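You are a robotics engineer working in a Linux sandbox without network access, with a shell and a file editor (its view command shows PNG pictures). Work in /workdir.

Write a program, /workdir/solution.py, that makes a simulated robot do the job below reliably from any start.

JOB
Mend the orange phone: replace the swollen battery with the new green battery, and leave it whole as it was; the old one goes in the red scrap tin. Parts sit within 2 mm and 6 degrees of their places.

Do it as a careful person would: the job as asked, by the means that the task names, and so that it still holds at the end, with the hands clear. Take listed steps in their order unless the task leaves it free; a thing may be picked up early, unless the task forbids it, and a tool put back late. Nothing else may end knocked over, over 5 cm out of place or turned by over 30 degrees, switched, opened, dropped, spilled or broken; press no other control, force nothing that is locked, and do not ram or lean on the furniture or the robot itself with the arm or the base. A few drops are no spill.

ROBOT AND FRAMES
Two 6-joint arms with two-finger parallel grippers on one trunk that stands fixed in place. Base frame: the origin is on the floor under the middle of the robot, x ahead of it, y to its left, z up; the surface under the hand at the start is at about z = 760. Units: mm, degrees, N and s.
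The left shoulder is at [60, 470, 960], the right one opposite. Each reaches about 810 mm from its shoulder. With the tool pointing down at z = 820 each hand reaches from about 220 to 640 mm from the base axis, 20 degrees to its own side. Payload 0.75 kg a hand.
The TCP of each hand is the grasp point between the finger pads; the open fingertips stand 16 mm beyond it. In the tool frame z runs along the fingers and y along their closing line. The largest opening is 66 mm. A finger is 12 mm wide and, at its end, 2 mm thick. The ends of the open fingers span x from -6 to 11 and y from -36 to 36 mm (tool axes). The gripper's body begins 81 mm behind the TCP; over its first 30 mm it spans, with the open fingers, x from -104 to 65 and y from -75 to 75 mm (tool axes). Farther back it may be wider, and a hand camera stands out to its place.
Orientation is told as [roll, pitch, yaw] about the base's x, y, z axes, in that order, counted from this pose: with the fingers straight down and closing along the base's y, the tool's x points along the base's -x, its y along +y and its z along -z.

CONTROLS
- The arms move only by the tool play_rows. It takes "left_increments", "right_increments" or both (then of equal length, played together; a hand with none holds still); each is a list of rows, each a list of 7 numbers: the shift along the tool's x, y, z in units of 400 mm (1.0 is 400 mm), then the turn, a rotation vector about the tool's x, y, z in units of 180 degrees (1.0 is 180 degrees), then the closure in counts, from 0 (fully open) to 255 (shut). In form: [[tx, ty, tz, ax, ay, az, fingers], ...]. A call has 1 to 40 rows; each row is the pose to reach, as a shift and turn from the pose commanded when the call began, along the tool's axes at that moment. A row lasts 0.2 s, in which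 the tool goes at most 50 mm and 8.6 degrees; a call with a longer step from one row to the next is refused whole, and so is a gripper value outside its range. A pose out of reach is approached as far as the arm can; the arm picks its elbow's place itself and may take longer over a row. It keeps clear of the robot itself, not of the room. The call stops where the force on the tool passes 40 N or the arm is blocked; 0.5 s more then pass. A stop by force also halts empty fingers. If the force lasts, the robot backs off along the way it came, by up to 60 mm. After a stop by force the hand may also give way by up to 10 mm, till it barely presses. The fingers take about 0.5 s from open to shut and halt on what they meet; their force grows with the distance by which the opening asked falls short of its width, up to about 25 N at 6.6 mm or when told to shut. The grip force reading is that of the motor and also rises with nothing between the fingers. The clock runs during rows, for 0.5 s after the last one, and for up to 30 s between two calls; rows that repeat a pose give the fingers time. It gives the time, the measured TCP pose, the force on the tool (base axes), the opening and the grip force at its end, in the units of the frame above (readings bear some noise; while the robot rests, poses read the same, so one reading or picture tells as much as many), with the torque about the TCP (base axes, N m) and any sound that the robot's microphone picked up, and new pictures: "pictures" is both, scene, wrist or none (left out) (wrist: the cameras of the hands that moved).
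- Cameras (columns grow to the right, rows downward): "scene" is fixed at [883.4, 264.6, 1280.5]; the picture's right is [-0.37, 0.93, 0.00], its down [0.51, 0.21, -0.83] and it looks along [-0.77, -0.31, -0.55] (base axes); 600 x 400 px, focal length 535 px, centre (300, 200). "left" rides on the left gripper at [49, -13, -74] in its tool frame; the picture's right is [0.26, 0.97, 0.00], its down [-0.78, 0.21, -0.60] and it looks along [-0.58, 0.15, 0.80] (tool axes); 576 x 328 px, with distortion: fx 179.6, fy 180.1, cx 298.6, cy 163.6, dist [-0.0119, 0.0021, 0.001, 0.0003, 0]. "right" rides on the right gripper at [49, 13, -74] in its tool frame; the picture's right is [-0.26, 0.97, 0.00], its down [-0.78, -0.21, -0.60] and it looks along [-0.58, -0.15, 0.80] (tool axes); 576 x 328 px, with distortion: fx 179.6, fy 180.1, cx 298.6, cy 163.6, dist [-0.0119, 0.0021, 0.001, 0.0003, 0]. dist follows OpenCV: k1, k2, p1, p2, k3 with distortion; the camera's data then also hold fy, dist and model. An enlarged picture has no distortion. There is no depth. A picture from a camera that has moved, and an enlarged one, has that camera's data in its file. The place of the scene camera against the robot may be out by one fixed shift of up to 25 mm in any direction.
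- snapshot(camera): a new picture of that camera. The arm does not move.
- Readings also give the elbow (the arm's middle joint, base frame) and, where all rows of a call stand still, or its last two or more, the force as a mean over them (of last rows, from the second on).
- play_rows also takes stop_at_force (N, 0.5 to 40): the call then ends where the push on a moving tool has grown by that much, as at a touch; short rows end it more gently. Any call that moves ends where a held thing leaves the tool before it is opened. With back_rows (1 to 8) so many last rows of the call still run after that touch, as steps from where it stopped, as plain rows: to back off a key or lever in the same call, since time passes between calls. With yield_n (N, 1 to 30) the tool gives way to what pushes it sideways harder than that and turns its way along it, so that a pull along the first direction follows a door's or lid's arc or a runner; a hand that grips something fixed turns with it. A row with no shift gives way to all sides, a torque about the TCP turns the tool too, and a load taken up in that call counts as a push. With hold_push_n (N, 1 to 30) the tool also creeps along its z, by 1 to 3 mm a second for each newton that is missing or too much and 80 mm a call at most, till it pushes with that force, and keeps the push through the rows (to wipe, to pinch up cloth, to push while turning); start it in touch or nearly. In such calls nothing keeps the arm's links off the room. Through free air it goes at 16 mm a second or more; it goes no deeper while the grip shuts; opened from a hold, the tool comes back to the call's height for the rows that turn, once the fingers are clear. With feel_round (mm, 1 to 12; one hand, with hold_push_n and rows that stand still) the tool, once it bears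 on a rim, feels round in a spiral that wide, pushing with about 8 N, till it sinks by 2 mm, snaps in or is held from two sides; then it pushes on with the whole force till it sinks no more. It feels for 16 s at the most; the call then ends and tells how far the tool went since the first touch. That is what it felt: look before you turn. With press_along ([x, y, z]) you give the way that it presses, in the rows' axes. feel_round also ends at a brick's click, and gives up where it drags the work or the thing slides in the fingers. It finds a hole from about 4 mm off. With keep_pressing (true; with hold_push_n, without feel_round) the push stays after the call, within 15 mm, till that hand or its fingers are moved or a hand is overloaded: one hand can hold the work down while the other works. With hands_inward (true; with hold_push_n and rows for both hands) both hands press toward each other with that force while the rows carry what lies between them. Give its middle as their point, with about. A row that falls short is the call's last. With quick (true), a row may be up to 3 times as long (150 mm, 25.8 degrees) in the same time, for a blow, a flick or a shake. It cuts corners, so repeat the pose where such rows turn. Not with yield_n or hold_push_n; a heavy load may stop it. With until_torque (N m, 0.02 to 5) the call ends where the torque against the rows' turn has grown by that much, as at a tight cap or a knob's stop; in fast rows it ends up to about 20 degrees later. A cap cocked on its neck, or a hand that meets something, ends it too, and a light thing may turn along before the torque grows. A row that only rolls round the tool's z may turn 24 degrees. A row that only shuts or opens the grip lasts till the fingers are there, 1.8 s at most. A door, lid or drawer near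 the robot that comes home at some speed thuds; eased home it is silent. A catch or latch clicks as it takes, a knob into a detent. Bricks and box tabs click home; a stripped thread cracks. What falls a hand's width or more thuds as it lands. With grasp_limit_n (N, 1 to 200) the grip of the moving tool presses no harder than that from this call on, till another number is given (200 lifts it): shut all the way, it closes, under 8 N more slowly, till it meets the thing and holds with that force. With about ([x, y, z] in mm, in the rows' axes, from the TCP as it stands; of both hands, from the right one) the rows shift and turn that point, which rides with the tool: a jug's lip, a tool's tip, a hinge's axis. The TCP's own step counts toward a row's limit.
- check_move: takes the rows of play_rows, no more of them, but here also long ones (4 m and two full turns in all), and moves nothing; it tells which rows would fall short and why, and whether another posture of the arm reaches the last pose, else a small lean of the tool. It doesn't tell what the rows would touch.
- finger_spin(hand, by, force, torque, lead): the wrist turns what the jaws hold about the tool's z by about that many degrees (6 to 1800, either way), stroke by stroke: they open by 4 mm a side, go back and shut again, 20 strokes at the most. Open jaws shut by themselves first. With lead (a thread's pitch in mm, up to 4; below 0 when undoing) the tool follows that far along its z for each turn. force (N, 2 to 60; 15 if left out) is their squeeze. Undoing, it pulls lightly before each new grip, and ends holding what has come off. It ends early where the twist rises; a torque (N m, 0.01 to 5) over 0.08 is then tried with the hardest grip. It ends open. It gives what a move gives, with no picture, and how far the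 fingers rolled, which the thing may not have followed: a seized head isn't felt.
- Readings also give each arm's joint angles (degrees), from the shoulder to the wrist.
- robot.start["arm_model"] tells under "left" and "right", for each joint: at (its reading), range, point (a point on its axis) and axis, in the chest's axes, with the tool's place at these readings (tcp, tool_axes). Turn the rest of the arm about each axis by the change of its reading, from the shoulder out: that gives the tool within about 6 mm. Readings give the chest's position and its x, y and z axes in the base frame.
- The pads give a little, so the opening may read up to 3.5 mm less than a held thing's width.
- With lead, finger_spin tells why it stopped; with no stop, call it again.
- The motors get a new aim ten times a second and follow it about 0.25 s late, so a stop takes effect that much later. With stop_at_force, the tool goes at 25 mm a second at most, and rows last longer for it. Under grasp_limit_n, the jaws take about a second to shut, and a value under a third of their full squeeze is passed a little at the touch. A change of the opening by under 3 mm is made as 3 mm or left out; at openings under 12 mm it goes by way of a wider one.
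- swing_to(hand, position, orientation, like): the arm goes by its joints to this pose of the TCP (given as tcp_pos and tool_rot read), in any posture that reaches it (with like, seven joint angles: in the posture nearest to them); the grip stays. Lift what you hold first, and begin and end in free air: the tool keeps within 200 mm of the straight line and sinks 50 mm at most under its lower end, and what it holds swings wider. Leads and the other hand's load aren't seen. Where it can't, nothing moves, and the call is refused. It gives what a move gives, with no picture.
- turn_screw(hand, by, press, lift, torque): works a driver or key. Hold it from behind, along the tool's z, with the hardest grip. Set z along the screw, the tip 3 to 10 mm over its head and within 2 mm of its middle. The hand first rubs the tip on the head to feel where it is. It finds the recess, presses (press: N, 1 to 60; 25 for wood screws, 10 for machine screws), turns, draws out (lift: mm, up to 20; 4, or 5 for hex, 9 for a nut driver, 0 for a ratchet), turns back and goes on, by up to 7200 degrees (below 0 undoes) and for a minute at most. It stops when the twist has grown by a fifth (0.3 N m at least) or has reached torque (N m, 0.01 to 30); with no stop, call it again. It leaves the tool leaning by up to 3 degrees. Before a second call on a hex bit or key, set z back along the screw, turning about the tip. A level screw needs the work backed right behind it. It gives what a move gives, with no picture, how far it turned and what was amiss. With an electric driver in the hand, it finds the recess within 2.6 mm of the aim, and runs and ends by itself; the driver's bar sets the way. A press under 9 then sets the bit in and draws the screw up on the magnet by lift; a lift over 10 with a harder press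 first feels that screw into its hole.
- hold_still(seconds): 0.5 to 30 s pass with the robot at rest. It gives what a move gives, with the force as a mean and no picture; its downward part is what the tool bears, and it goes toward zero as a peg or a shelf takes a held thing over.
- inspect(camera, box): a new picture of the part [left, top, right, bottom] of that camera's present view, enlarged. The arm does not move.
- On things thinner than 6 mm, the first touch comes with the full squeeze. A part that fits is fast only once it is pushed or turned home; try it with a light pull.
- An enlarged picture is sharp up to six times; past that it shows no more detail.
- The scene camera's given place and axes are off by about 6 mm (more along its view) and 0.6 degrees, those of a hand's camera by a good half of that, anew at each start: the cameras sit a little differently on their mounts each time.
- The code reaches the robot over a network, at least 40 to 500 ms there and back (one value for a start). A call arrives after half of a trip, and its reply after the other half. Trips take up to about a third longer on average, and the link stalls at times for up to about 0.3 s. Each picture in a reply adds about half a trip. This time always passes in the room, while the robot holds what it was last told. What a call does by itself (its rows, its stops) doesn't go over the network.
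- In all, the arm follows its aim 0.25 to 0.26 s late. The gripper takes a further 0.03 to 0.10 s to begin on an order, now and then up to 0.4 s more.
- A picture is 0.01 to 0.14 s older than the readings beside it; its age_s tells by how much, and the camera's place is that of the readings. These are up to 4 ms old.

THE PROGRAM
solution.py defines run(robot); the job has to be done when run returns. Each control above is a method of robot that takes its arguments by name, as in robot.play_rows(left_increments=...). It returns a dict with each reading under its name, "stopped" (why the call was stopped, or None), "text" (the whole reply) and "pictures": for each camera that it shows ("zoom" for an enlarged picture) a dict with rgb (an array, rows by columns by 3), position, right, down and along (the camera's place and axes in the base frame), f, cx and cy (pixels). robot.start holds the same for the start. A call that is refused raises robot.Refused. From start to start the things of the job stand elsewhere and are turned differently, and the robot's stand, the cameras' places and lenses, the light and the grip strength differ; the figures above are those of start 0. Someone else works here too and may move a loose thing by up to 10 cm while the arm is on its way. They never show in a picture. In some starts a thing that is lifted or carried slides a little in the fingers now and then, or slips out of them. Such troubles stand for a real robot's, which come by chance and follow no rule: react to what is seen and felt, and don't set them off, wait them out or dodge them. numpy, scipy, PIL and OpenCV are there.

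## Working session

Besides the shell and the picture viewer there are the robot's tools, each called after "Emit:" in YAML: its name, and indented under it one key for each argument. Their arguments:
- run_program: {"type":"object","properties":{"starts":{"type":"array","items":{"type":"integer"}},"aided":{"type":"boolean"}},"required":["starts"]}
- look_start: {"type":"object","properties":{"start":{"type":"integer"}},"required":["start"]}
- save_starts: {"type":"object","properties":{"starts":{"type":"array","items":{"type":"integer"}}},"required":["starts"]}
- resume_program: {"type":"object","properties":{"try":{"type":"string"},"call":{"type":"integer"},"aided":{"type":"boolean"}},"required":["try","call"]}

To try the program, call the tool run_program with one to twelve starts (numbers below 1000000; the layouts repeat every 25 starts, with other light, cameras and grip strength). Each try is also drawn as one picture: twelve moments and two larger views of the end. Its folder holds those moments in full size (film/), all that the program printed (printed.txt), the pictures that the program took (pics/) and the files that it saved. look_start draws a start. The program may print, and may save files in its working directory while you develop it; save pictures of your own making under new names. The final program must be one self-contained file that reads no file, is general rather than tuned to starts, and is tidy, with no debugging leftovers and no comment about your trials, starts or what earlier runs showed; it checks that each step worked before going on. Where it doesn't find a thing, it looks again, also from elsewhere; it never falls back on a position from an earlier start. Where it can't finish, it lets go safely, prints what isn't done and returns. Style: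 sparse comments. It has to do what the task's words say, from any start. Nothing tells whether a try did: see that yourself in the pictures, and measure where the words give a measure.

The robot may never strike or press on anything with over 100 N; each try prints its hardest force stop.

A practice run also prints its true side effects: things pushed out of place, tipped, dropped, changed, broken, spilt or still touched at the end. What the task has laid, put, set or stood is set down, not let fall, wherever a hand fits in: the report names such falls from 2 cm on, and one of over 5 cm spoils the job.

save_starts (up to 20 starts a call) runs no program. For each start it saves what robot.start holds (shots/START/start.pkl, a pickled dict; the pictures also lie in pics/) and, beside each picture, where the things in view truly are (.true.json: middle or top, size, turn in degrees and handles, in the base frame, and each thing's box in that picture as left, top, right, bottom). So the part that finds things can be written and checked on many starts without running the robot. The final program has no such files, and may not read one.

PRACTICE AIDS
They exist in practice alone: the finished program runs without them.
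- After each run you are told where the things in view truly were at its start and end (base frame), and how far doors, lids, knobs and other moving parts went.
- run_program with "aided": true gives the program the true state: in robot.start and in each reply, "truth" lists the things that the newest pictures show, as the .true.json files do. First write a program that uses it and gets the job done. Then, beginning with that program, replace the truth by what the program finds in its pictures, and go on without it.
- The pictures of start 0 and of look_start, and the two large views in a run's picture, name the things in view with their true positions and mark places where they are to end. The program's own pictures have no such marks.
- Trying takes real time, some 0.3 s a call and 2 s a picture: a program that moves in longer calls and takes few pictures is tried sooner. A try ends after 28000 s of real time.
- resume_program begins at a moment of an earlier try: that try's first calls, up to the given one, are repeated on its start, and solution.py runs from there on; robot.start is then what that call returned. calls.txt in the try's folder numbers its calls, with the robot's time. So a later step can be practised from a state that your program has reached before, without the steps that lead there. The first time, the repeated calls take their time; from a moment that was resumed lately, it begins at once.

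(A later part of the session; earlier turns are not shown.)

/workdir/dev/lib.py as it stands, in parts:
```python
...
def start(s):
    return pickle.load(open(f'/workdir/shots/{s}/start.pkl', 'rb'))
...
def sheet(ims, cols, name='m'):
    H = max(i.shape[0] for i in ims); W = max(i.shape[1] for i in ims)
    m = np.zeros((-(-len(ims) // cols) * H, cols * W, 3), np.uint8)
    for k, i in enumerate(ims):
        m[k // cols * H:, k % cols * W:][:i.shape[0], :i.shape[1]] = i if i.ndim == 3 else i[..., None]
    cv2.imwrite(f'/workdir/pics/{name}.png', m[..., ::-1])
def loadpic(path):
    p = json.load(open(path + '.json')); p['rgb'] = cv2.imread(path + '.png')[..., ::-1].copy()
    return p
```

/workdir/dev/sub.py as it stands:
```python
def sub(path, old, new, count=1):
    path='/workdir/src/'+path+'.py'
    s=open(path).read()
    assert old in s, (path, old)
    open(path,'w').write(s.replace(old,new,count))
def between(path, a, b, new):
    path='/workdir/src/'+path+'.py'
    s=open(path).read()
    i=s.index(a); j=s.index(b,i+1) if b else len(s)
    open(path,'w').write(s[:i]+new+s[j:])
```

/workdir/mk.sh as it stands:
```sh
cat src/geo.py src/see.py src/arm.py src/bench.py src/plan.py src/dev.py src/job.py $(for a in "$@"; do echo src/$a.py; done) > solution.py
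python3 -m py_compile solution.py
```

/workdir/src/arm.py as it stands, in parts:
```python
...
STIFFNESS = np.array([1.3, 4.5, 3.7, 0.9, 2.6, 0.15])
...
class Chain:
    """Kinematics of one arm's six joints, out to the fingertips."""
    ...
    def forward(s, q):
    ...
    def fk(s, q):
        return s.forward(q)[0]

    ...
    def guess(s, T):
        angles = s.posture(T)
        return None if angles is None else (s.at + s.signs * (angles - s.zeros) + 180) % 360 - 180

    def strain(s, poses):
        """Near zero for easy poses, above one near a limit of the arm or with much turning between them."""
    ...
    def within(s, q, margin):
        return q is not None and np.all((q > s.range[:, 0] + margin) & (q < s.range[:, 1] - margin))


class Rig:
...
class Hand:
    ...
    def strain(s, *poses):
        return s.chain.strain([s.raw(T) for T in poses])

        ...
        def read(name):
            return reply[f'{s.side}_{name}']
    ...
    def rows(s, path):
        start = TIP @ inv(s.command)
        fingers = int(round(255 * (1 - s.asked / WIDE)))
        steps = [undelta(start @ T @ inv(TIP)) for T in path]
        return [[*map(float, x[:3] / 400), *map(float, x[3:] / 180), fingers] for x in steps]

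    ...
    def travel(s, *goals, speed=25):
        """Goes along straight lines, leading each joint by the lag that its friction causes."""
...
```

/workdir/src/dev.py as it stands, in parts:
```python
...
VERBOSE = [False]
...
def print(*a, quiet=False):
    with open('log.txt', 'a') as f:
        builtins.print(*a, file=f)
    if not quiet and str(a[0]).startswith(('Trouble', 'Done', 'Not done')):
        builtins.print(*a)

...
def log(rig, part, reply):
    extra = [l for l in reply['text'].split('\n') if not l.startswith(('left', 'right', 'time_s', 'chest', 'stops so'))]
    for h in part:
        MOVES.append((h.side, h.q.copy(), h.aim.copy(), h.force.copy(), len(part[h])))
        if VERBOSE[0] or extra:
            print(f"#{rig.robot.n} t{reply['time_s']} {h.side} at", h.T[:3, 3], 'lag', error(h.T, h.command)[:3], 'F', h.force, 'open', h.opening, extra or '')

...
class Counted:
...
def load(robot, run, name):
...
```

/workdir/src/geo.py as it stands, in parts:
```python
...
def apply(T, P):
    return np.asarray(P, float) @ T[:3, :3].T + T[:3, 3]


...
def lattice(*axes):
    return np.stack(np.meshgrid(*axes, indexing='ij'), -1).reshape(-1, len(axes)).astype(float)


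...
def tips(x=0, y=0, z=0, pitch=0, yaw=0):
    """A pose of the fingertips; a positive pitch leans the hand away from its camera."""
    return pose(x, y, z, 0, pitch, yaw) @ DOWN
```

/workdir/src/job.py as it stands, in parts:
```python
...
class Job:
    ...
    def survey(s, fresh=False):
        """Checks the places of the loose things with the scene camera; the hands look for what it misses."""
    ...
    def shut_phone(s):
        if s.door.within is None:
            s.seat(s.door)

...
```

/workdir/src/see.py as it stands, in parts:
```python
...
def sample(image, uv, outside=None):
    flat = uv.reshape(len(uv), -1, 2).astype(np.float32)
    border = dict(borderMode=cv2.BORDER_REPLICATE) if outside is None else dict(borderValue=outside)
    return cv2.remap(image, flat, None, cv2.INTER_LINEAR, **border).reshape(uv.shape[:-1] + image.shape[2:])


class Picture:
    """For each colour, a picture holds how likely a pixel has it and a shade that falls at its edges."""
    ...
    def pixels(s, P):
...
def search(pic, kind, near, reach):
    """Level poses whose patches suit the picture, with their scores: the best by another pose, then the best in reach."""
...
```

View /workdir/runs/037_start7/film.png

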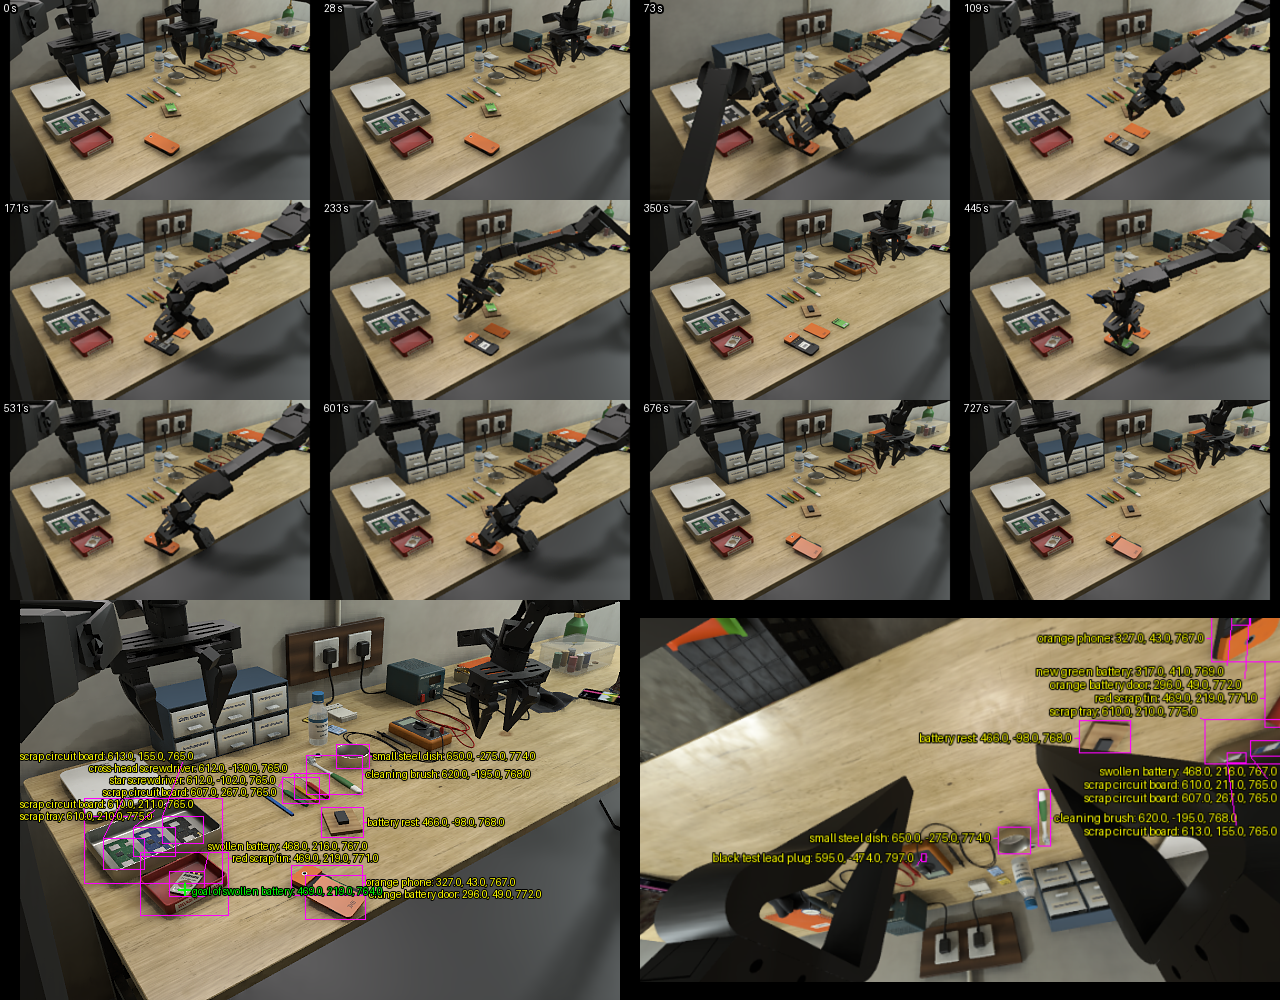

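```bash
cd /workdir && cat dev/lib.py; cat /tmp/p.py | head -40; cat > /tmp/k.py <<'E'
import pickle,sys
sys.path.insert(0,'/workdir/dev')
for f in 'geo see arm bench plan'.split(): exec(open(f'/workdir/src/{f}.py').read())
np.set_printoptions(suppress=True,precision=2,linewidth=200)
st=pickle.load(open('/workdir/shots/7/start.pkl','rb'))
c=Chain(st,'right'); print(c.range, c.links)
for T in [tips(326,51,771,21,199), tips(312,42,785,20.7,199.6), tips(308,41,778,17,199), tips(320,48,768,18,199)]:
    q=c.guess(T); x=T[:3,:3]@c.wrist+T[:3,3]-c.point[1]
    J=c.forward(q)[1]
    print(q, np.linalg.norm(x), c.strain([T]))
    print('  J z', J[2]); dq=J[2]*3*0.18/np.pi/STIFFNESS; print('  dq for 3N', dq, 'cmd shift', J@dq)
E
python3 /tmp/k.py
```

```text
import pickle, json, glob, sys, os
G = {'__name__': 'lib'}
for f in os.environ.get('SRC', 'geo see').split():
    exec(compile(open(f'/workdir/src/{f}.py').read(), f'/workdir/src/{f}.py', 'exec'), globals())
np.set_printoptions(suppress=True, precision=1, linewidth=200)
NAMES = {'orange phone': 'phone', 'orange battery door': 'door', 'swollen battery': 'old', 'new green battery': 'new', 'red scrap tin': 'tin', 'battery rest': 'rest'}
def start(s):
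    return pickle.load(open(f'/workdir/shots/{s}/start.pkl', 'rb'))
def truths(s):
    T = json.load(open(f'/workdir/shots/{s}/pics/000_scene.true.json'))
    T = T if isinstance(T, list) else T.get('truth', T.get('things'))
    return {NAMES[t['name']]: pose(*t['centre'][:2], t['foot_top_z'][0], yaw=t['yaw'] + 90) for t in T if t['name'] in NAMES and 'centre' in t}
def sheet(ims, cols, name='m'):
    H = max(i.shape[0] for i in ims); W = max(i.shape[1] for i in ims)
    m = np.zeros((-(-len(ims) // cols) * H, cols * W, 3), np.uint8)
    for k, i in enumerate(ims):
        m[k // cols * H:, k % cols * W:][:i.shape[0], :i.shape[1]] = i if i.ndim == 3 else i[..., None]
    cv2.imwrite(f'/workdir/pics/{name}.png', m[..., ::-1])
def loadpic(path):
    p = json.load(open(path + '.json')); p['rgb'] = cv2.imread(path + '.png')[..., ::-1].copy()
    return p
import os; os.environ['SRC']='geo see arm bench plan dev'
exec(open('/workdir/dev/lib.py').read())
import time
from multiprocessing import Pool
class Fake:
    def __init__(s,st): s.start=st
def one(k):
    st=start(k); tr=truths(k); t=time.time()
    rig=Rig(Fake(st)); site=Site(rig.hands)
    pic=Picture(st['pictures']['scene'])
    for th in (site.phone,site.new,site.tin):
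        T=find(pic,th.kind,th.T,330); th.T=pose(*cast(pic.place[:3,3],T[:3,3],th.T[2,3]),yaw=heading(T))
    site.rest.T=raised(site.new.T,-16)
    site.bench=Bench(pic,site.lying())
    sh=np.r_[(tr['phone']-site.phone.T)[:2,3],0]; site.bench.shift=sh
    for th in site.lying(): th.T=frame(p=sh)@th.T
    out=f'{k:2d} '
    try:
        W=site.workplace()
        c,ho,wo=site.roles(W)
        r=site.route(site.phone,site.phone.T,[W]); n=site.route(site.new,site.new.T,[W@BAY])
        f=lambda r:'NONE' if r[1] is None else f'{r[1].side[0]} {reltip(r[2])[[0,4,5]]} {r[0]:.1f}'
        out+=f'W {rel(W)[[0,1,5]]} edge {site.bench.margin(apply(W,SHUT.sole)[None]).min():.0f} gap {min(o.gap(apply(W,SHUT.sole)).min() for o in site.lying(site.phone)):.0f} roles {c:.2f} hold {ho.side[0]} | phone {f(r)} | new {f(n)}'
        home=site.phone.T; site.phone.T=W
        wo.reading=W@site.door.seat@site.door.pull; site.unlatch(site.door,wo,inv(site.door.pull))
        D=site.aside(site.door); site.door.within=None; site.door.T=D
        out+=f' | door {rel(D)[[0,1,5]]} {f(site.route(site.door,D,[W@site.door.seat]))} | tin {min(wo.strain(W@BAY@site.old.pull,g@site.old.pull) for g in site.in_tin()):.1f}'
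        site.latch(site.door)
        out+=f' home {np.linalg.norm((site.near(site.phone,home)-home)[:2,3]):.0f} park {[site.parking(h,pic.place[:3,3])[:3,3].astype(int).tolist() for h in rig.hands]}'
    except Trouble as e: out+=str(e)
    return out+f' {time.time()-t:.0f}s'
cv2.setNumThreads(1)
with Pool(2) as p: print('\n'.join(p.map(one,range(int(sys.argv[1])))))
[[-175.  175.]
 [-104.   70.]
 [   2.  178.]
 [-175.  175.]
 [-105.  126.]
 [-175.  175.]] [305.83 299.99]
[  69.06   48.84   69.37  -21.02   49.93 -118.  ] 529.5452957545057 0.0836775069675722
  J z [  0.   -10.15  -5.52  -0.96  -0.66   0.  ]
  dq for 3N [ 0.   -0.39 -0.26 -0.18 -0.04  0.  ] cmd shift [ 1.51  2.7   5.56  0.59 -0.39  0.1 ]
[  70.01   44.84   74.18  -20.99   49.43 -117.48] 516.7430137549959 0.07886380881413924
  J z [ 0.   -9.9  -5.47 -0.94 -0.64  0.  ]
  dq for 3N [ 0.   -0.38 -0.25 -0.18 -0.04  0.  ] cmd shift [ 1.41  2.61  5.33  0.58 -0.37  0.1 ]
[  69.33   46.31   71.78  -16.55   52.09 -120.6 ] 523.2526228409972 0.09044424636523005
  J z [ 0.   -9.87 -5.37 -0.79 -0.6   0.  ]
  dq for 3N [ 0.   -0.38 -0.25 -0.15 -0.04  0.  ] cmd shift [ 1.4   2.59  5.2   0.58 -0.35  0.08]
[  68.68   49.1    68.64  -17.43   51.74 -120.75] 531.4184855814353 0.09579574664145074
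  J z [  0.   -10.07  -5.43  -0.83  -0.63   0.  ]
  dq for 3N [ 0.   -0.38 -0.25 -0.16 -0.04  0.  ] cmd shift [ 1.48  2.67  5.4   0.58 -0.37  0.08]
```

```bash
cd /workdir && cat > src/x6.py <<'E'

def run(robot):
    rig = Rig(Counted(robot))
    for h in rig.hands[::-1]:
        sg = 1 if h.side == 'right' else -1
        for pitch, yaw in [(21, 199), (21, 180), (21, 160), (32, 0), (10, 0), (0, 180), (-10, 0), (-20, 0), (21, 90), (21, -90), (0, 90), (0, -90), (0, 0)]:
            for y in (50, -50, -150):
                path = [tips(x, sg * y, 771, pitch, sg * yaw) for x in range(400, 190, -10)]
                q = h.chain.guess(path[0])
                if not h.chain.within(q, 2):
                    continue
                lead = [h.chain.fk(h.q + (q - h.q) * k / 6) for k in range(1, 6)]
                try:
                    r = robot.check_move(**{h.side + '_increments': h.rows(lead + path)})
                    builtins.print(h.side, pitch, yaw, y, ' '.join(r['text'].split())[:420])
                except robot.Refused as e:
                    builtins.print(h.side, pitch, yaw, y, 'REFUSED', e)
E
sh mk.sh x6
```

```text
(no output)
```

Emit:
run_program:
  starts: [7]
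  aided: true

```text
start 7: the program ran to its end; ended at 13 s after 56 calls; force stops 0; side effects: none; picture: runs/038_start7/film.png
truly, at the start (base frame, mm): orange phone middle [330.0, 47.0, 767.0], turned -75.0 degrees; new green battery middle [466.0, -98.0, 779.0], turned -114.0 degrees; orange battery door middle [315.0, 43.0, 772.0], turned -75.0 degrees; red scrap tin top [469.0, 219.0, 764.0], turned -84.0 degrees; battery rest middle [466.0, -98.0, 768.0], turned -114.0 degrees; red scrap tin middle [469.0, 219.0, 771.0], turned -84.0 degrees; flat screwdriver middle [612.0, -74.0, 765.0], turned 4.0 degrees; star screwdriver middle [612.0, -102.0, 765.0], turned 1.0 degrees; cross-head screwdriver middle [612.0, -130.0, 765.0], turned -2.0 degrees; plastic pry tool middle [610.0, -35.0, 762.0], turned 2.0 degrees; cleaning brush middle [620.0, -195.0, 768.0], turned 0.0 degrees; scrap circuit board middle [607.0, 267.0, 765.0], turned -87.0 degrees; scrap tray middle [610.0, 210.0, 775.0], turned -87.0 degrees; scrap circuit board middle [610.0, 211.0, 765.0], turned -87.0 degrees; scrap circuit board middle [613.0, 155.0, 765.0], turned -87.0 degrees; small steel dish middle [650.0, -275.0, 774.0], turned -90.0 degrees
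truly, at the end (base frame, mm): orange phone middle [330.0, 47.0, 767.0], turned -75.0 degrees; new green battery middle [466.0, -98.0, 779.0], turned -114.0 degrees; orange battery door middle [315.0, 43.0, 772.0], turned -75.0 degrees; red scrap tin top [469.0, 219.0, 764.0], turned -84.0 degrees; battery rest middle [466.0, -98.0, 768.0], turned -114.0 degrees; red scrap tin middle [469.0, 219.0, 771.0], turned -84.0 degrees; flat screwdriver middle [612.0, -74.0, 765.0], turned 4.0 degrees; star screwdriver middle [612.0, -102.0, 765.0], turned 1.0 degrees; cross-head screwdriver middle [612.0, -130.0, 765.0], turned -2.0 degrees; plastic pry tool middle [610.0, -35.0, 762.0], turned 2.0 degrees; cleaning brush middle [620.0, -195.0, 768.0], turned 0.0 degrees; scrap circuit board middle [607.0, 267.0, 765.0], turned -87.0 degrees; scrap tray middle [610.0, 210.0, 775.0], turned -87.0 degrees; scrap circuit board middle [610.0, 211.0, 765.0], turned -87.0 degrees; scrap circuit board middle [613.0, 155.0, 765.0], turned -87.0 degrees; small steel dish middle [650.0, -275.0, 774.0], turned -90.0 degrees
0, 11.0, -2.0] degrees about the base axes)
left -20 0 50 left hand would fall short: row 5, 6, 7, 8, 9, 10, 11, 12, 13, 14, 15, 16, 17, 18, 19, 20, 21, 22, 23, 24, 25, 26 (row 5: the arm would meet the other arm; short by 50.0 mm and 3.0 degrees; no clear posture reaches the last pose from here; it does with the tool turned by [-20.0, 21.0, -8.0] degrees about the base axes)
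left -20 0 -50 left hand would fall short: row 25, 26 (row 25: the arm would meet the robot's body; short by 9.0 mm and 0.0 degrees; no clear posture reaches the last pose from here; it does with the tool turned by [-20.0, 21.0, -8.0] degrees about the base axes)
left -20 0 -150 left hand would fall short: row 25, 26 (row 25: the arm would meet the robot's body; short by 10.0 mm and 0.0 degrees; no clear posture reaches the last pose from here; it does with the tool turned by [-20.0, 21.0, -8.0] degrees about the base axes)
left 21 90 -150 left hand would fall short: row 23, 24, 25, 26 (row 23: the arm would meet the robot's body; short by 4.0 mm and 0.0 degrees; no clear posture reaches the last pose from here)
left 21 -90 50 left hand would fall short: row 23, 24, 25, 26 (row 23: the arm would meet the robot's body; short by 4.0 mm and 0.0 degrees; no clear posture reaches the last pose from here)
left 21 -90 -50 left hand would fall short: row 23, 24, 25, 26 (row 23: the arm would meet the robot's body; short by 4.0 mm and 0.0 degrees; no clear posture reaches the last pose from here)
left 21 -90 -150 left hand would fall short: row 23, 24, 25, 26 (row 23: the arm would meet the robot's body; short by 5.0 mm and 0.0 degrees; no clear posture reaches the last pose from here)
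left 0 90 -50 left hand would fall short: row 24, 25, 26 (row 24: the arm would meet the robot's body; short by 13.0 mm and 0.0 degrees; no clear posture reaches the last pose from here)
left 0 90 -150 left hand would fall short: row 24, 25, 26 (row 24: the arm would meet the robot's body; short by 13.0 mm and 0.0 degrees; no clear posture reaches the last pose from here)
left 0 -90 -50 left hand would fall short: row 24, 25, 26 (row 24: the arm would meet the robot's body; short by 13.0 mm and 0.0 degrees; no clear posture reaches the last pose from here)
left 0 -90 -150 left hand would fall short: row 24, 25, 26 (row 24: the arm would meet the robot's body; short by 13.0 mm and 0.0 degrees; no clear posture reaches the last pose from here)
left 0 0 -50 every row is in reach
left 0 0 -150 every row is in reach
```

```bash
cd /workdir && sed -E 's/; no clear posture.*//; s/hand would fall short: row [0-9, ]*//' runs/038_start7/printed.txt | cut -c1-150 | head -32
```

```text
right 21 199 50 right (row 6: joint 6 at its end (1 is at the shoulder); short by 7.0 mm and 47.0 degrees
right 21 199 -50 right (row 6: joint 6 at its end (1 is at the shoulder); short by 5.0 mm and 42.0 degrees
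right 21 199 -150 right (row 6: joint 6 at its end (1 is at the shoulder); short by 5.0 mm and 35.0 degrees
right 21 180 50 right (row 24: the arm would meet the robot's body; short by 9.0 mm and 0.0 degrees
right 21 180 -50 right (row 24: the arm would meet the robot's body; short by 9.0 mm and 0.0 degrees
right 21 180 -150 right (row 24: the arm would meet the robot's body; short by 9.0 mm and 0.0 degrees
right 21 160 -50 right (row 22: the arm would meet the robot's body; short by 6.0 mm and 0.0 degrees
right 21 160 -150 right (row 22: the arm would meet the robot's body; short by 6.0 mm and 0.0 degrees
right 32 0 -150 every row is in reach
right 10 0 -50 every row is in reach
right 10 0 -150 every row is in reach
right 0 180 -50 right (row 26: the arm would meet the robot's body; short by 4.0 mm and 0.0 degrees
right 0 180 -150 right (row 26: the arm would meet the robot's body; short by 4.0 mm and 0.0 degrees
right -10 0 -50 right (row 26: the arm would meet the robot's body; short by 8.0 mm and 0.0 degrees
right -10 0 -150 right (row 26: the arm would meet the robot's body; short by 9.0 mm and 0.0 degrees
right -20 0 50 right (row 25: the arm would meet the robot's body; short by 10.0 mm and 0.0 degrees
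right -20 0 -50 right (row 25: the arm would meet the robot's body; short by 10.0 mm and 0.0 degrees
right -20 0 -150 right (row 25: the arm would meet the robot's body; short by 10.0 mm and 0.0 degrees
right 21 90 -150 right (row 23: the arm would meet the robot's body; short by 5.0 mm and 0.0 degrees
right 21 -90 50 right (row 23: the arm would meet the robot's body; short by 5.0 mm and 0.0 degrees
right 21 -90 -50 right (row 23: the arm would meet the robot's body; short by 5.0 mm and 0.0 degrees
right 21 -90 -150 right (row 23: the arm would meet the robot's body; short by 5.0 mm and 0.0 degrees
right 0 90 -50 right (row 23: the arm would meet the robot's body; short by 4.0 mm and 0.0 degrees
right 0 90 -150 right (row 23: the arm would meet the robot's body; short by 4.0 mm and 0.0 degrees
right 0 -90 -50 right (row 23: the arm would meet the robot's body; short by 4.0 mm and 0.0 degrees
right 0 -90 -150 right (row 23: the arm would meet the robot's body; short by 4.0 mm and 0.0 degrees
right 0 0 -50 every row is in reach
right 0 0 -150 every row is in reach
left 21 199 50 left (row 6: the arm would meet the other arm; short by 68.0 mm and 310.0 degrees
left 21 199 -50 left (row 6: joint 6 at its end (1 is at the shoulder); short by 8.0 mm and 42.0 degrees
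left 21 199 -150 left (row 6: joint 6 at its end (1 is at the shoulder); short by 6.0 mm and 34.0 degrees
left 21 180 50 left (row 5: the arm would meet the other arm; short by 43.0 mm and 18.0 degrees
```

```bash
cd /workdir && python3 - <<'E'
exec(open('/workdir/dev/sub.py').read())
sub('dev',"if not l.startswith(('left', 'right', 'time_s', 'chest', 'stops so'))]","if not l.startswith(('left_', 'right_', 'time_s', 'chest', 'stops so'))]")
sub('dev',"'F', h.force, 'open', h.opening, extra or '')","'F', h.force, 'q', h.q, 'aim', h.aim - h.q, 'open', h.opening, extra or '')")
E
cat > src/x6.py <<'E'

def run(robot):
    robot, job = load(robot, '037_start7', 'steprefitdoor')
    job.robot = robot
    VERBOSE[0] = True
    try:
        job.survey()
        job.shut_phone()
    except Trouble as e:
        print('Trouble', e)
E
sh mk.sh x6; ls runs/037_start7/*.pkl
```

```text
runs/037_start7/looks.pkl
runs/037_start7/stepfindthings.pkl
runs/037_start7/stepfitbattery.pkl
runs/037_start7/stepputtin.pkl
runs/037_start7/steprefitdoor.pkl
runs/037_start7/steptakedoor.pkl
```

Emit:
resume_program:
  try: "037_start7"
  call: 343
  aided: true

```text
start 7: the program ran to its end; ended at 531 s after 48 calls; force stops 0; side effects: rp cover is still touched; picture: runs/039_start7/film.png
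truly, at the start (base frame, mm): orange phone middle [330.0, 47.0, 767.0], turned -75.0 degrees; new green battery middle [466.0, -98.0, 779.0], turned -114.0 degrees; orange battery door middle [315.0, 43.0, 772.0], turned -75.0 degrees; red scrap tin top [469.0, 219.0, 764.0], turned -84.0 degrees; battery rest middle [466.0, -98.0, 768.0], turned -114.0 degrees; red scrap tin middle [469.0, 219.0, 771.0], turned -84.0 degrees; flat screwdriver middle [612.0, -74.0, 765.0], turned 4.0 degrees; star screwdriver middle [612.0, -102.0, 765.0], turned 1.0 degrees; cross-head screwdriver middle [612.0, -130.0, 765.0], turned -2.0 degrees; plastic pry tool middle [610.0, -35.0, 762.0], turned 2.0 degrees; cleaning brush middle [620.0, -195.0, 768.0], turned 0.0 degrees; scrap circuit board middle [607.0, 267.0, 765.0], turned -87.0 degrees; scrap tray middle [610.0, 210.0, 775.0], turned -87.0 degrees; scrap circuit board middle [610.0, 211.0, 765.0], turned -87.0 degrees; scrap circuit board middle [613.0, 155.0, 765.0], turned -87.0 degrees; small steel dish middle [650.0, -275.0, 774.0], turned -90.0 degrees
truly, at the end (base frame, mm): orange phone middle [328.0, 48.0, 767.0], turned -74.0 degrees; new green battery middle [318.0, 45.0, 769.0], turned -74.0 degrees; orange battery door middle [313.0, 44.0, 772.0], turned -75.0 degrees; swollen battery middle [468.0, 216.0, 767.0], turned -144.0 degrees; red scrap tin top [469.0, 219.0, 764.0], turned -84.0 degrees; battery rest middle [466.0, -98.0, 768.0], turned -114.0 degrees; red scrap tin middle [469.0, 219.0, 771.0], turned -84.0 degrees; flat screwdriver middle [612.0, -74.0, 765.0], turned 4.0 degrees; plastic pry tool middle [610.0, -35.0, 762.0], turned 2.0 degrees; star screwdriver middle [612.0, -102.0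, 765.0], turned 1.0 degrees; scrap circuit board middle [613.0, 155.0, 765.0], turned -87.0 degrees; cross-head screwdriver middle [612.0, -130.0, 765.0], turned -2.0 degrees; scrap tray middle [610.0, 210.0, 775.0], turned -87.0 degrees; scrap circuit board middle [610.0, 211.0, 765.0], turned -87.0 degrees; scrap circuit board middle [607.0, 267.0, 765.0], turned -87.0 degrees; cleaning brush middle [620.0, -195.0, 768.0], turned 0.0 degrees
truly, parts that move: multimeter dial turns from 0 (shut) to 100 (open) degrees: 0 at the start, 0 to 0 on the way, 0 at the end; kitchen scale tare button slides from 0 (shut) to 2 (open) mm: -0 at the start, -0 to -0 on the way, -0 at the end
Trouble a pose was out of reach
```

```bash
cd /workdir && sed 's/  */ /g' runs/039_start7/log.txt | cut -c1-420 | tail -32
```

```text
#373 t514.4 right at [320.1 50. 774.1] lag [4.7 2.9 6.2] F [0.3 0.6 6.3] q [ 70.3 47.7 71.3 -24.1 49.4 -117. ] aim [ 0.2 0.3 0.7 0.4 -0.2 -0.3] open 47.1 ["right joints allow a turn about the tool's z of: [290.0, -50.0]"]
 right lowered 3 [ 0.5 0.7 4.9 0.1 -0.2 0.2] F [0.3 0.6 6.3]
 #374 right held door at [328.2 53.1 771.6 -0.3 0. 20.6] tip [ -8.7 -0.1 2.5 -0.3 20.6 -179.8] 0.87
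 #374 right zoom phone at [328. 52.4 760.5 0.1 0.3 20.5] tip [ -8.3 0.5 13.6 0.1 20.9 -179.5] 1.0
 misfit [ 0.3 0.6 2.1 -0.4 -0.3 0.1]
 #375 right held door at [328.1 53.1 771.5 -0.2 -0. 20.6] tip [ -8.6 -0.1 2.6 -0.2 20.5 -179.7] 0.87
 #375 right zoom phone at [327.9 52.5 760.5 0.1 0.4 20.5] tip [ -8.3 0.4 13.6 0.2 21. -179.5] 1.0
#376 t516.3 right at [319.1 48.4 774.3] lag [ 1.8 -0.8 -8.5] F [2. 5.2 1. ] q [ 70.2 47.3 72.1 -23.6 48.9 -117.3] aim [ 0.1 -1. 0.3 0.5 0.3 -0.4] open 47.1 ["right joints allow a turn about the tool's z of: [290.0, -50.0]"]
#377 t517.2 right at [318.2 46.3 774.5] lag [ 1.2 -6.4 -15.8] F [-0.6 1. -2.4] q [ 70.2 47.3 71.9 -23.5 49.8 -117.4] aim [ 0.2 -1.5 -0. 0.5 -0.3 -0.3] open 47.1 ["right joints allow a turn about the tool's z of: [290.0, -50.0]"]
#378 t518.1 right at [317.6 47.6 775.7] lag [ 0.2 -7.5 -17.1] F [-0.1 0.2 -1.6] q [ 70.3 47.2 71.8 -23.3 49.8 -117.6] aim [ 0.1 -1.6 -0. 0.3 -0.6 -0. ] open 47.1 ["right joints allow a turn about the tool's z of: [290.0, -50.0]"]
#379 t519.1 right at [318.3 50.1 777.9] lag [ -0.8 -5.2 -15.1] F [ 1.4 1.9 -2.9] q [ 70.2 47.1 71.6 -23.2 49.4 -117.5] aim [ 0. -1.5 0.2 0.2 -0.5 -0. ] open 47.1 ["right joints allow a turn about the tool's z of: [290.0, -50.0]"]
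#380 t520.3 right at [318.7 50.1 778. ] lag [1.6 1.7 1.5] F [1. 1. 0.7] q [ 70.3 47.1 71.7 -23.4 49.3 -117.1] aim [-0. -0.1 0.6 0.3 -0.4 -0.3] open 47.1 ["right joints allow a turn about the tool's z of: [290.0, -50.0]"]
#381 t521.2 right at [318.7 49.7 777.5] lag [1.9 3.7 6. ] F [0.8 0.2 1.8] q [ 70.3 47.1 71.7 -23.5 49.3 -117. ] aim [-0.1 0.3 0.7 0.4 -0.4 -0.4] open 47.1 ["right joints allow a turn about the tool's z of: [290.0, -50.0]"]
#382 t522.1 right at [318.6 49.3 775.8] lag [1.6 3.8 5.5] F [1. 2.1 3.6] q [ 70.3 47.1 72.2 -23.7 48.7 -117.2] aim [-0.1 0.4 0.3 0.6 0.2 -0.5] open 47.1 ["right joints allow a turn about the tool's z of: [290.0, -50.0]"]
 right settled 7 [-0.1 -0.4 -0.3] [ 0.3 -0.2 0.2] F [1. 2.1 3.6]
 #383 right held door at [326.7 52.5 773.6 0.6 -1.7 20.7] tip [ -8.6 -0.1 2.4 0. 18.7 -179.6] 0.99
 #383 right zoom phone at [326.5 52.3 760.6 0.2 0.5 18.9] tip [ -8.6 -0.2 15.1 -0.4 20.9 -178. ] 1.0
#384 t523.4 right at [318.2 48.4 774.4] lag [1.2 1.6 4. ] F [-1.1 -3.9 3.1] q [ 70. 48. 70. -21.7 51.3 -118. ] aim [-0. 0.5 -0. 0.4 0.1 -0.2] open 47.1 ["right joints allow a turn about the tool's z of: [290.0, -50.0]"]
#385 t524.4 right at [318.2 48.8 774.1] lag [1.8 1.5 4.9] F [-2.2 -3.7 3.7] q [ 70. 48.1 69.9 -21.6 51.3 -118. ] aim [-0. 0.8 -0.6 0.8 0.6 -0.3] open 47.1 ["right joints allow a turn about the tool's z of: [290.0, -50.0]"]
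#386 t525.4 right at [318.7 49.3 774.1] lag [2.6 1.6 6.1] F [-1.2 -6.3 4.3] q [ 69.8 48.6 68.8 -20.9 52.5 -118.4] aim [ 0.1 0.6 0.1 0.4 -0.1 0.1] open 47.1 ["right joints allow a turn about the tool's z of: [290.0, -50.0]"]
#387 t526.3 right at [318.7 49.5 774.1] lag [4.2 2.2 8.1] F [-0.4 -2.4 5.5] q [ 69.8 48.6 68.8 -20.9 52.4 -118.3] aim [ 0.3 0.6 0.5 0.1 -0.4 0.4] open 47.1 ["right joints allow a turn about the tool's z of: [290.0, -50.0]"]
 right lowered 4 [ 0.8 0.3 4.9 -0.1 0.2 -0. ] F [-0.4 -2.4 5.5]
 #388 right held door at [326.8 52.4 771.7 0. 0. 18.8] tip [ -8.6 -0.1 2.4 -0. 18. -179.6] 0.89
 #388 right zoom phone at [326.7 51.9 760.6 0.2 0.6 19.3] tip [ -8.4 0.4 13.4 0.1 18.6 179.9] 1.0
 misfit [ 0.2 0.4 2.1 -0.1 -0.5 -0.5]
 right lowered 0 [0. 0. 2. 0. 0. 0.] F [-0.4 -2.4 5.5]
#389 t528.4 right at [318.3 50.1 773.7] lag [ 5.3 5.6 13.1] F [-0.4 -1.1 7.8] q [ 69.9 48.7 68.7 -21. 52.3 -118. ] aim [ 0.2 0.9 0.9 0.4 -0.3 0. ] open 47.1 ["right joints allow a turn about the tool's z of: [290.0, -50.0]"]
 press [318.3 50.1 773.7] [-0.4 -1.1 7.8] 
#390 t530.1 right at [318.3 50.1 773.3] lag [ 6.8 8.3 18.1] F [-0.8 -2.2 11.7] q [ 69.9 48.8 68.6 -21.1 52.4 -117.9] aim [ 0.1 1.2 1.2 0.7 -0.4 -0. ] open 47.1 ["right joints allow a turn about the tool's z of: [0.0, -50.0]"]
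 press [318.3 50.1 773.3] [-0.8 -2.2 11.7] 
#391 t531.1 right at [318.3 50.1 773.3] lag [ 0. 0. -1.] F [-1.2 -1.1 12.7] q [ 69.9 48.8 68.6 -21.1 52.4 -117.9] aim [0. 0. 0. 0. 0. 0.] open 47.1 ["right hand out of reach, approached as far as the arm can: row 1 (row 1: the arm would meet the robot's body; short by 4.0 mm and 0.0 degrees)", "right joints allow a turn about the tool's z of: [0.0, -50.0]"]
Trouble a pose was out of reach
```

```bash
cd /workdir && python3 - <<'E'
exec(open('/workdir/dev/sub.py').read())
sub('dev',"if not l.startswith(('left_', 'right_', 'time_s', 'chest', 'stops so'))]","if not l.startswith(('left_', 'right_', 'time_s', 'chest', 'stops so')) and 'joints allow' not in l]")
E
cat > src/x6.py <<'E'

import re
def run(robot):
    rig = Rig(Counted(robot))
    left, h = rig.hands
    left.travel(tips(370, 300, 1060))
    for yaw0, cases in [(199, [(21, 199), (21, 180), (21, 220), (10, 199), (0, 199), (30, 199), (21, 160)]), (90, [(21, 90), (0, 90), (21, 130)]), (0, [(0, 0), (-10, 0), (20, 0), (-10, -30), (-10, 30), (-20, 0)]), (-60, [(0, -60), (21, -90), (32, -90)])]:
        h.travel(tips(350, -50, 900, 10, yaw0))
        for pitch, yaw in cases:
            for y in (100, 50, 0, -50, -150):
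                out = []
                for z in (800, 771, 750, 735):
                    xs = [x for x in range(380, 190, -10) if h.chain.within(h.chain.guess(tips(x, y, z, pitch, yaw)), 2)]
                    if not xs:
                        out.append('-'); continue
                    path = [tips(x, y, z, pitch, yaw) for x in xs]
                    r = robot.check_move(**{h.side + '_increments': h.rows(path)})
                    m = re.search(r'\(row (\d+): ([^;]*); short by ([\d.]+)', r['text'])
                    out.append(f"{xs[int(m[1]) - 1] + float(m[3]):.0f}{'' if 'body' in m[2] else m[2][:14]}" if m else f'<{xs[-1]}')
                print(pitch, yaw, y, out)
E
sh mk.sh x6
```

```text
(no output)
```

Emit:
run_program:
  starts: [7]
  aided: true

```text
start 7: the program ran to its end; ended at 106 s after 362 calls; force stops 0; side effects: none; picture: runs/040_start7/film.png
truly, at the start (base frame, mm): orange phone middle [330.0, 47.0, 767.0], turned -75.0 degrees; new green battery middle [466.0, -98.0, 779.0], turned -114.0 degrees; orange battery door middle [315.0, 43.0, 772.0], turned -75.0 degrees; red scrap tin top [469.0, 219.0, 764.0], turned -84.0 degrees; battery rest middle [466.0, -98.0, 768.0], turned -114.0 degrees; red scrap tin middle [469.0, 219.0, 771.0], turned -84.0 degrees; flat screwdriver middle [612.0, -74.0, 765.0], turned 4.0 degrees; star screwdriver middle [612.0, -102.0, 765.0], turned 1.0 degrees; cross-head screwdriver middle [612.0, -130.0, 765.0], turned -2.0 degrees; plastic pry tool middle [610.0, -35.0, 762.0], turned 2.0 degrees; cleaning brush middle [620.0, -195.0, 768.0], turned 0.0 degrees; scrap circuit board middle [607.0, 267.0, 765.0], turned -87.0 degrees; scrap tray middle [610.0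, 210.0, 775.0], turned -87.0 degrees; scrap circuit board middle [610.0, 211.0, 765.0], turned -87.0 degrees; scrap circuit board middle [613.0, 155.0, 765.0], turned -87.0 degrees; small steel dish middle [650.0, -275.0, 774.0], turned -90.0 degrees
truly, at the end (base frame, mm): orange phone middle [330.0, 47.0, 767.0], turned -75.0 degrees; new green battery middle [466.0, -98.0, 779.0], turned -114.0 degrees; orange battery door middle [315.0, 43.0, 772.0], turned -75.0 degrees; red scrap tin top [469.0, 219.0, 764.0], turned -84.0 degrees; battery rest middle [466.0, -98.0, 768.0], turned -114.0 degrees; flat screwdriver middle [612.0, -74.0, 765.0], turned 4.0 degrees; star screwdriver middle [612.0, -102.0, 765.0], turned 1.0 degrees; cross-head screwdriver middle [612.0, -130.0, 765.0], turned -2.0 degrees; plastic pry tool middle [610.0, -35.0, 762.0], turned 2.0 degrees; cleaning brush middle [620.0, -195.0, 768.0], turned 0.0 degrees; red scrap tin middle [469.0, 219.0, 771.0], turned -84.0 degrees; scrap circuit board middle [613.0, 155.0, 765.0], turned -87.0 degrees; scrap circuit board middle [607.0, 267.0, 765.0], turned -87.0 degrees; small steel dish middle [650.0, -275.0, 774.0], turned -90.0 degrees; scrap tray middle [610.0, 210.0, 775.0], turned -87.0 degrees; scrap circuit board middle [610.0, 211.0, 765.0], turned -87.0 degrees
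```

```bash
cd /workdir && cat runs/040_start7/log.txt | tr -d "'[],"| awk '{k=$1" "$2; if(k!=p){printf "\n%s :",k; p=k}; $1="";$2=""; printf " |%s",$0}'
```

```text
21 199 : |  100 219 245 324 331 |  50 219 245 325 330 |  0 221 245 326 330 |  -50 221 245 326 330 |  -150 222 245 329 330
21 180 : |  100 205 230 317 316 |  50 207 229 328 334 |  0 208 229 329 334 |  -50 208 229 330 334 |  -150 211 229 331 334
21 220 : |  100 229 254 303 309 |  50 229 254 304 309 |  0 230 255 304 309 |  -50 231 255 305 309 |  -150 233 255 306 309
10 199 : |  100 210 230 235 300 |  50 212 231 235 299 |  0 212 230 235 300 |  -50 212 230 235 301 |  -150 213 232 235 302
0 199 : |  100 205 219 225 225 |  50 204 219 224 224 |  0 205 219 225 224 |  -50 207 219 225 224 |  -150 207 220 224 224
30 199 : |  100 228 339 341 341 |  50 229 340 341 341 |  0 230 340 341 341 |  -50 231 340 341 341 |  -150 234 341 341 341
21 160 : |  100 - - - - |  50 221 246 324 330 |  0 222 246 324 330 |  -50 224 246 325 330 |  -150 225 246 326 330
21 90 : |  100 - - - - |  50 - - - - |  0 225 235 251 251 |  -50 225 234 248 251 |  -150 226 235 250 250
0 90 : |  100 222 240 251 260 |  50 220 234 236 250 |  0 222 233 235 250 |  -50 222 233 235 250 |  -150 222 234 235 250
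21 130 : |  100 - - - - |  50 234 258 270 - |  0 234 255 285 292 |  -50 234 255 286 292 |  -150 237 255 287 292
0 0 : |  100 <200 <200 <200 220 |  50 <200 <200 <200 229 |  0 <200 <200 <200 229 |  -50 <200 <200 <200 231 |  -150 <200 <200 <200 232
-10 0 : |  100 <200 206 240 255 |  50 <200 206 237 251 |  0 <200 207 240 251 |  -50 <200 208 240 251 |  -150 <200 208 243 251
20 0 : |  100 - - - - |  50 <200 <200 <200 <200 |  0 <200 <200 <200 <200 |  -50 <200 <200 <200 <200 |  -150 <200 <200 <200 <200
-10 -30 : |  100 211 227 - - |  50 211 230 235 236 |  0 211 232 235 237 |  -50 212 233 235 237 |  -150 212 234 235 237
-10 30 : |  100 209 229 236 249 |  50 210 230 237 248 |  0 211 232 237 249 |  -50 211 232 238 249 |  -150 212 233 239 249
-20 0 : |  100 <200 220 266 266 |  50 <200 220 266 265 |  0 <200 220 266 266 |  -50 <200 220 266 266 |  -150 <200 221 266 265
0 -60 : |  100 220 234 239 248 |  50 219 233 238 246 |  0 219 233 238 245 |  -50 221 234 238 245 |  -150 221 235 238 245
21 -90 : |  100 225 235 248 250 |  50 225 235 249 250 |  0 225 235 249 250 |  -50 227 235 250 250 |  -150 228 235 250 250
32 -90 : |  100 229 235 250 250 |  50 230 235 250 250 |  0 230 235 250 250 |  -50 232 235 250 250 |  -150 232 235 250 250
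```

```bash
cd /workdir
cat > dev/looks.py <<'E'
exec(open('/workdir/dev/lib.py').read())
def looks(pattern, kind=None, what=None):
    out = []
    for run in sorted(sum((glob.glob(f'/workdir/runs/{p}*') for p in pattern.split()), [])):
        if not os.path.exists(run + '/looks.pkl'): continue
        f = open(run + '/looks.pkl', 'rb')
        while True:
            try: L = pickle.load(f)
            except EOFError: break
            if (kind is None or L['kind'] in kind.split()) and (what is None or L['what'] in what.split()):
                L['run'] = run; out.append(L)
    return out
def picture(L):
    fs = glob.glob(f"{L['run']}/pics/{L['n']:03d}_*.png")
    if not fs: return None
    d = loadpic(fs[0][:-4])
    d = {**d.get('camera', {}), **d}
    pic = Picture(d, L['place'])
    pic.hidden = cv2.imdecode(L['hidden'], 0).astype(np.float32)
    return pic
def tag(L): return f"{L['run'].split('/')[-1]}#{L['n']} {L['what']}"
E
cat > /tmp/a.py <<'E'
exec(open('/workdir/dev/looks.py').read())
Ls=[L for L in looks('035 036 037','NEW','zoom wide') if L['T'] is not None]
print(len(Ls))
ims=[];last=None;c=0
for L in Ls:
    c=c+1 if L['run']==last else 0; last=L['run']
    if c>2: continue
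    pic=picture(L)
    if pic is None: print('no',tag(L)); continue
    P=lattice(np.arange(-32,32,.4),np.arange(-22,22,.4),(5.2,)).reshape(160,110,3)
    ims.append(sample(pic.rgb,pic.pixels(apply(L['T'],P))).astype(np.uint8))
sheet(ims,13)
E
python3 /tmp/a.py; ls runs/037_start7/pics | sed -n '5,12p'; cat runs/037_start7/pics/$(ls runs/037_start7/pics | grep zoom.json | head -1)
```

```text
176
no 036_start1#142 wide
no 036_start1#143 zoom
no 036_start1#147 zoom
no 036_start2#152 wide
no 036_start2#153 zoom
no 036_start2#156 zoom
no 036_start3#147 wide
no 036_start3#148 zoom
no 036_start3#154 zoom
no 036_start5#166 wide
no 036_start5#167 zoom
no 036_start5#169 zoom
no 037_start16#143 wide
no 037_start16#144 zoom
no 037_start16#146 zoom
no 037_start20#163 wide
no 037_start20#164 zoom
no 037_start20#166 zoom
no 037_start23#150 wide
no 037_start23#151 zoom
no 037_start23#153 zoom
no 037_start4#162 wide
no 037_start4#163 zoom
no 037_start4#166 zoom
no 037_start6#149 wide
no 037_start6#150 zoom
no 037_start6#152 wide
no 037_start7#207 wide
no 037_start7#208 zoom
no 037_start7#211 zoom
no 037_start8#167 wide
no 037_start8#168 zoom
no 037_start8#172 zoom
no 037_start9#155 wide
no 037_start9#156 zoom
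000_scene.json
000_scene.png
005_zoom.json
005_zoom.png
009_zoom.json
009_zoom.png
011_scene.json
011_scene.png
{"position": [276.5, 179.1, 937.8], "right": [-0.2574, 0.9664, -0.0005], "down": [0.777, 0.2073, 0.5944], "along": [0.5744, 0.1526, -0.8042], "f": 503.4, "cx": 289.8, "cy": 232.9, "age_s": 0.021}
```

View /workdir/pics/m.png

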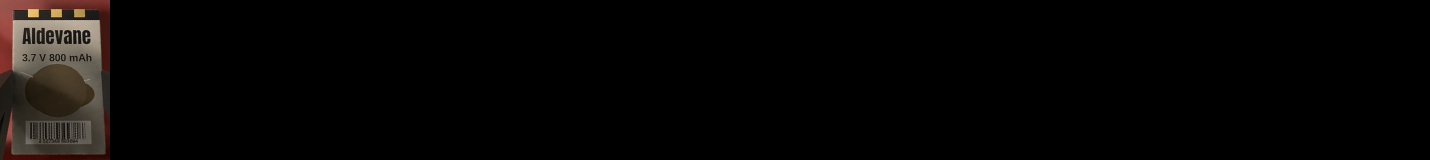

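```bash
cd /workdir && ls runs/037_start7/pics/*.png | xargs -n1 basename | tr '\n' ' ' | cut -c1-1500; echo; ls runs/037_start7/fit* | xargs -n1 basename | tr '\n' ' ' | cut -c1-900; echo; ls runs/037_start7/pics/*.png | wc -l; grep -c -E "inspect|snapshot" runs/037_start7/calls.txt; du -sh runs; df -h /workdir | tail -1
```

```text
000_left.png 000_right.png 000_scene.png 005_zoom.png 009_zoom.png 011_scene.png 013_left.png 014_zoom.png 017_scene.png 018_scene.png 019_scene.png 021_left.png 022_zoom.png 025_zoom.png 039_zoom.png 041_zoom.png 047_right.png 048_zoom.png 051_zoom.png 062_zoom.png 064_zoom.png 077_zoom.png 090_right.png 091_zoom.png 095_scene.png 097_left.png 098_zoom.png 101_zoom.png 104_zoom.png 106_zoom.png 112_right.png 113_zoom.png 120_zoom.png 125_zoom.png 127_zoom.png 141_zoom.png 156_right.png 157_zoom.png 160_scene.png 162_right.png 163_zoom.png 167_right.png 168_zoom.png 171_zoom.png 174_zoom.png 176_zoom.png 180_zoom.png 189_right.png 190_zoom.png 194_left.png 195_zoom.png 197_zoom.png 210_zoom.png 212_zoom.png 215_left.png 219_zoom.png 234_left.png 235_zoom.png 237_scene.png 239_right.png 240_zoom.png 243_zoom.png 250_zoom.png 253_zoom.png 256_right.png 261_zoom.png 274_right.png 275_zoom.png 277_scene.png 279_right.png 280_zoom.png 283_zoom.png 285_zoom.png 286_zoom.png 287_zoom.png 289_zoom.png 293_right.png 298_zoom.png 308_right.png 309_zoom.png 311_scene.png 313_left.png 316_right.png 317_zoom.png 320_zoom.png 322_zoom.png 323_zoom.png 324_zoom.png 326_zoom.png 333_scene.png 335_right.png 336_zoom.png 339_zoom.png 342_zoom.png 344_zoom.png 347_right.png 348_zoom.png 351_zoom.png 364_zoom.png 374_zoom.png 381_zoom.png 383_scene.png 385_right.png 386_zoom.png 389_zoom.png 392_zoom.png 394_zoom.png 397_right.png 398_zoom.png 402_zoom.png 417_zoom.png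 423_zoom.png 424_zoom.png 

fit011_phone_wide.jpg fit012_phone_zoom.jpg fit018_phone_wide.jpg fit019_phone_zoom.jpg fit021_phone_zoom.jpg fit033_phone_zoom.jpg fit035_phone_zoom.jpg fit039_phone_wide.jpg fit040_phone_zoom.jpg fit043_phone_zoom.jpg fit052_phone_zoom.jpg fit054_phone_zoom.jpg fit064_door_held.jpg fit075_door_wide.jpg fit076_door_zoom.jpg fit080_phone_wide.jpg fit081_phone_zoom.jpg fit083_phone_zoom.jpg fit086_phone_zoom.jpg fit088_phone_zoom.jpg fit092_old_wide.jpg fit093_old_zoom.jpg fit100_old_zoom.jpg fit104_old_zoom.jpg fit106_old_zoom.jpg fit118_old_held.jpg fit131_old_wide.jpg fit132_old_zoom.jpg fit136_old_wide.jpg fit137_old_zoom.jpg fit140_old_wide.jpg fit141_old_zoom.jpg fit144_old_zoom.jpg fit147_old_zoom.jpg fit149_old_zoom.jpg fit152_old_held.jpg fit161_old_wide.jpg fit162_old_zoom.jpg fit165_old_wide.jpg fit166_old_zoom.jpg fit168_old_zoom.jpg fit180_old_zoom.jpg fit182_old_zoom.jpg fit

165
162
1.3G	runs
/dev/vda        252G  2.8G   79G   4% /
```

```bash
cd /workdir && python3 - <<'E'
s=open('dev/looks.py').read()
s=s.replace('''    fs = glob.glob(f"{L['run']}/pics/{L['n']:03d}_*.png")
    if not fs: return None
''','''    calls = [int(l.split()[0]) for l in open(L['run'] + '/calls.txt') if l.split()[-1] in ('inspect', 'snapshot')]
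    fs = [f for f in sorted(glob.glob(f"{L['run']}/pics/*.png"), key=lambda f: int(f.split('/')[-1].split('_')[0])) if '/000_' not in f]
    if L['n'] not in calls or len(fs) != len(calls): return None
    fs = fs[calls.index(L['n']):]
''')
open('dev/looks.py','w').write(s)
E
python3 /tmp/a.py
```

```text
176
```

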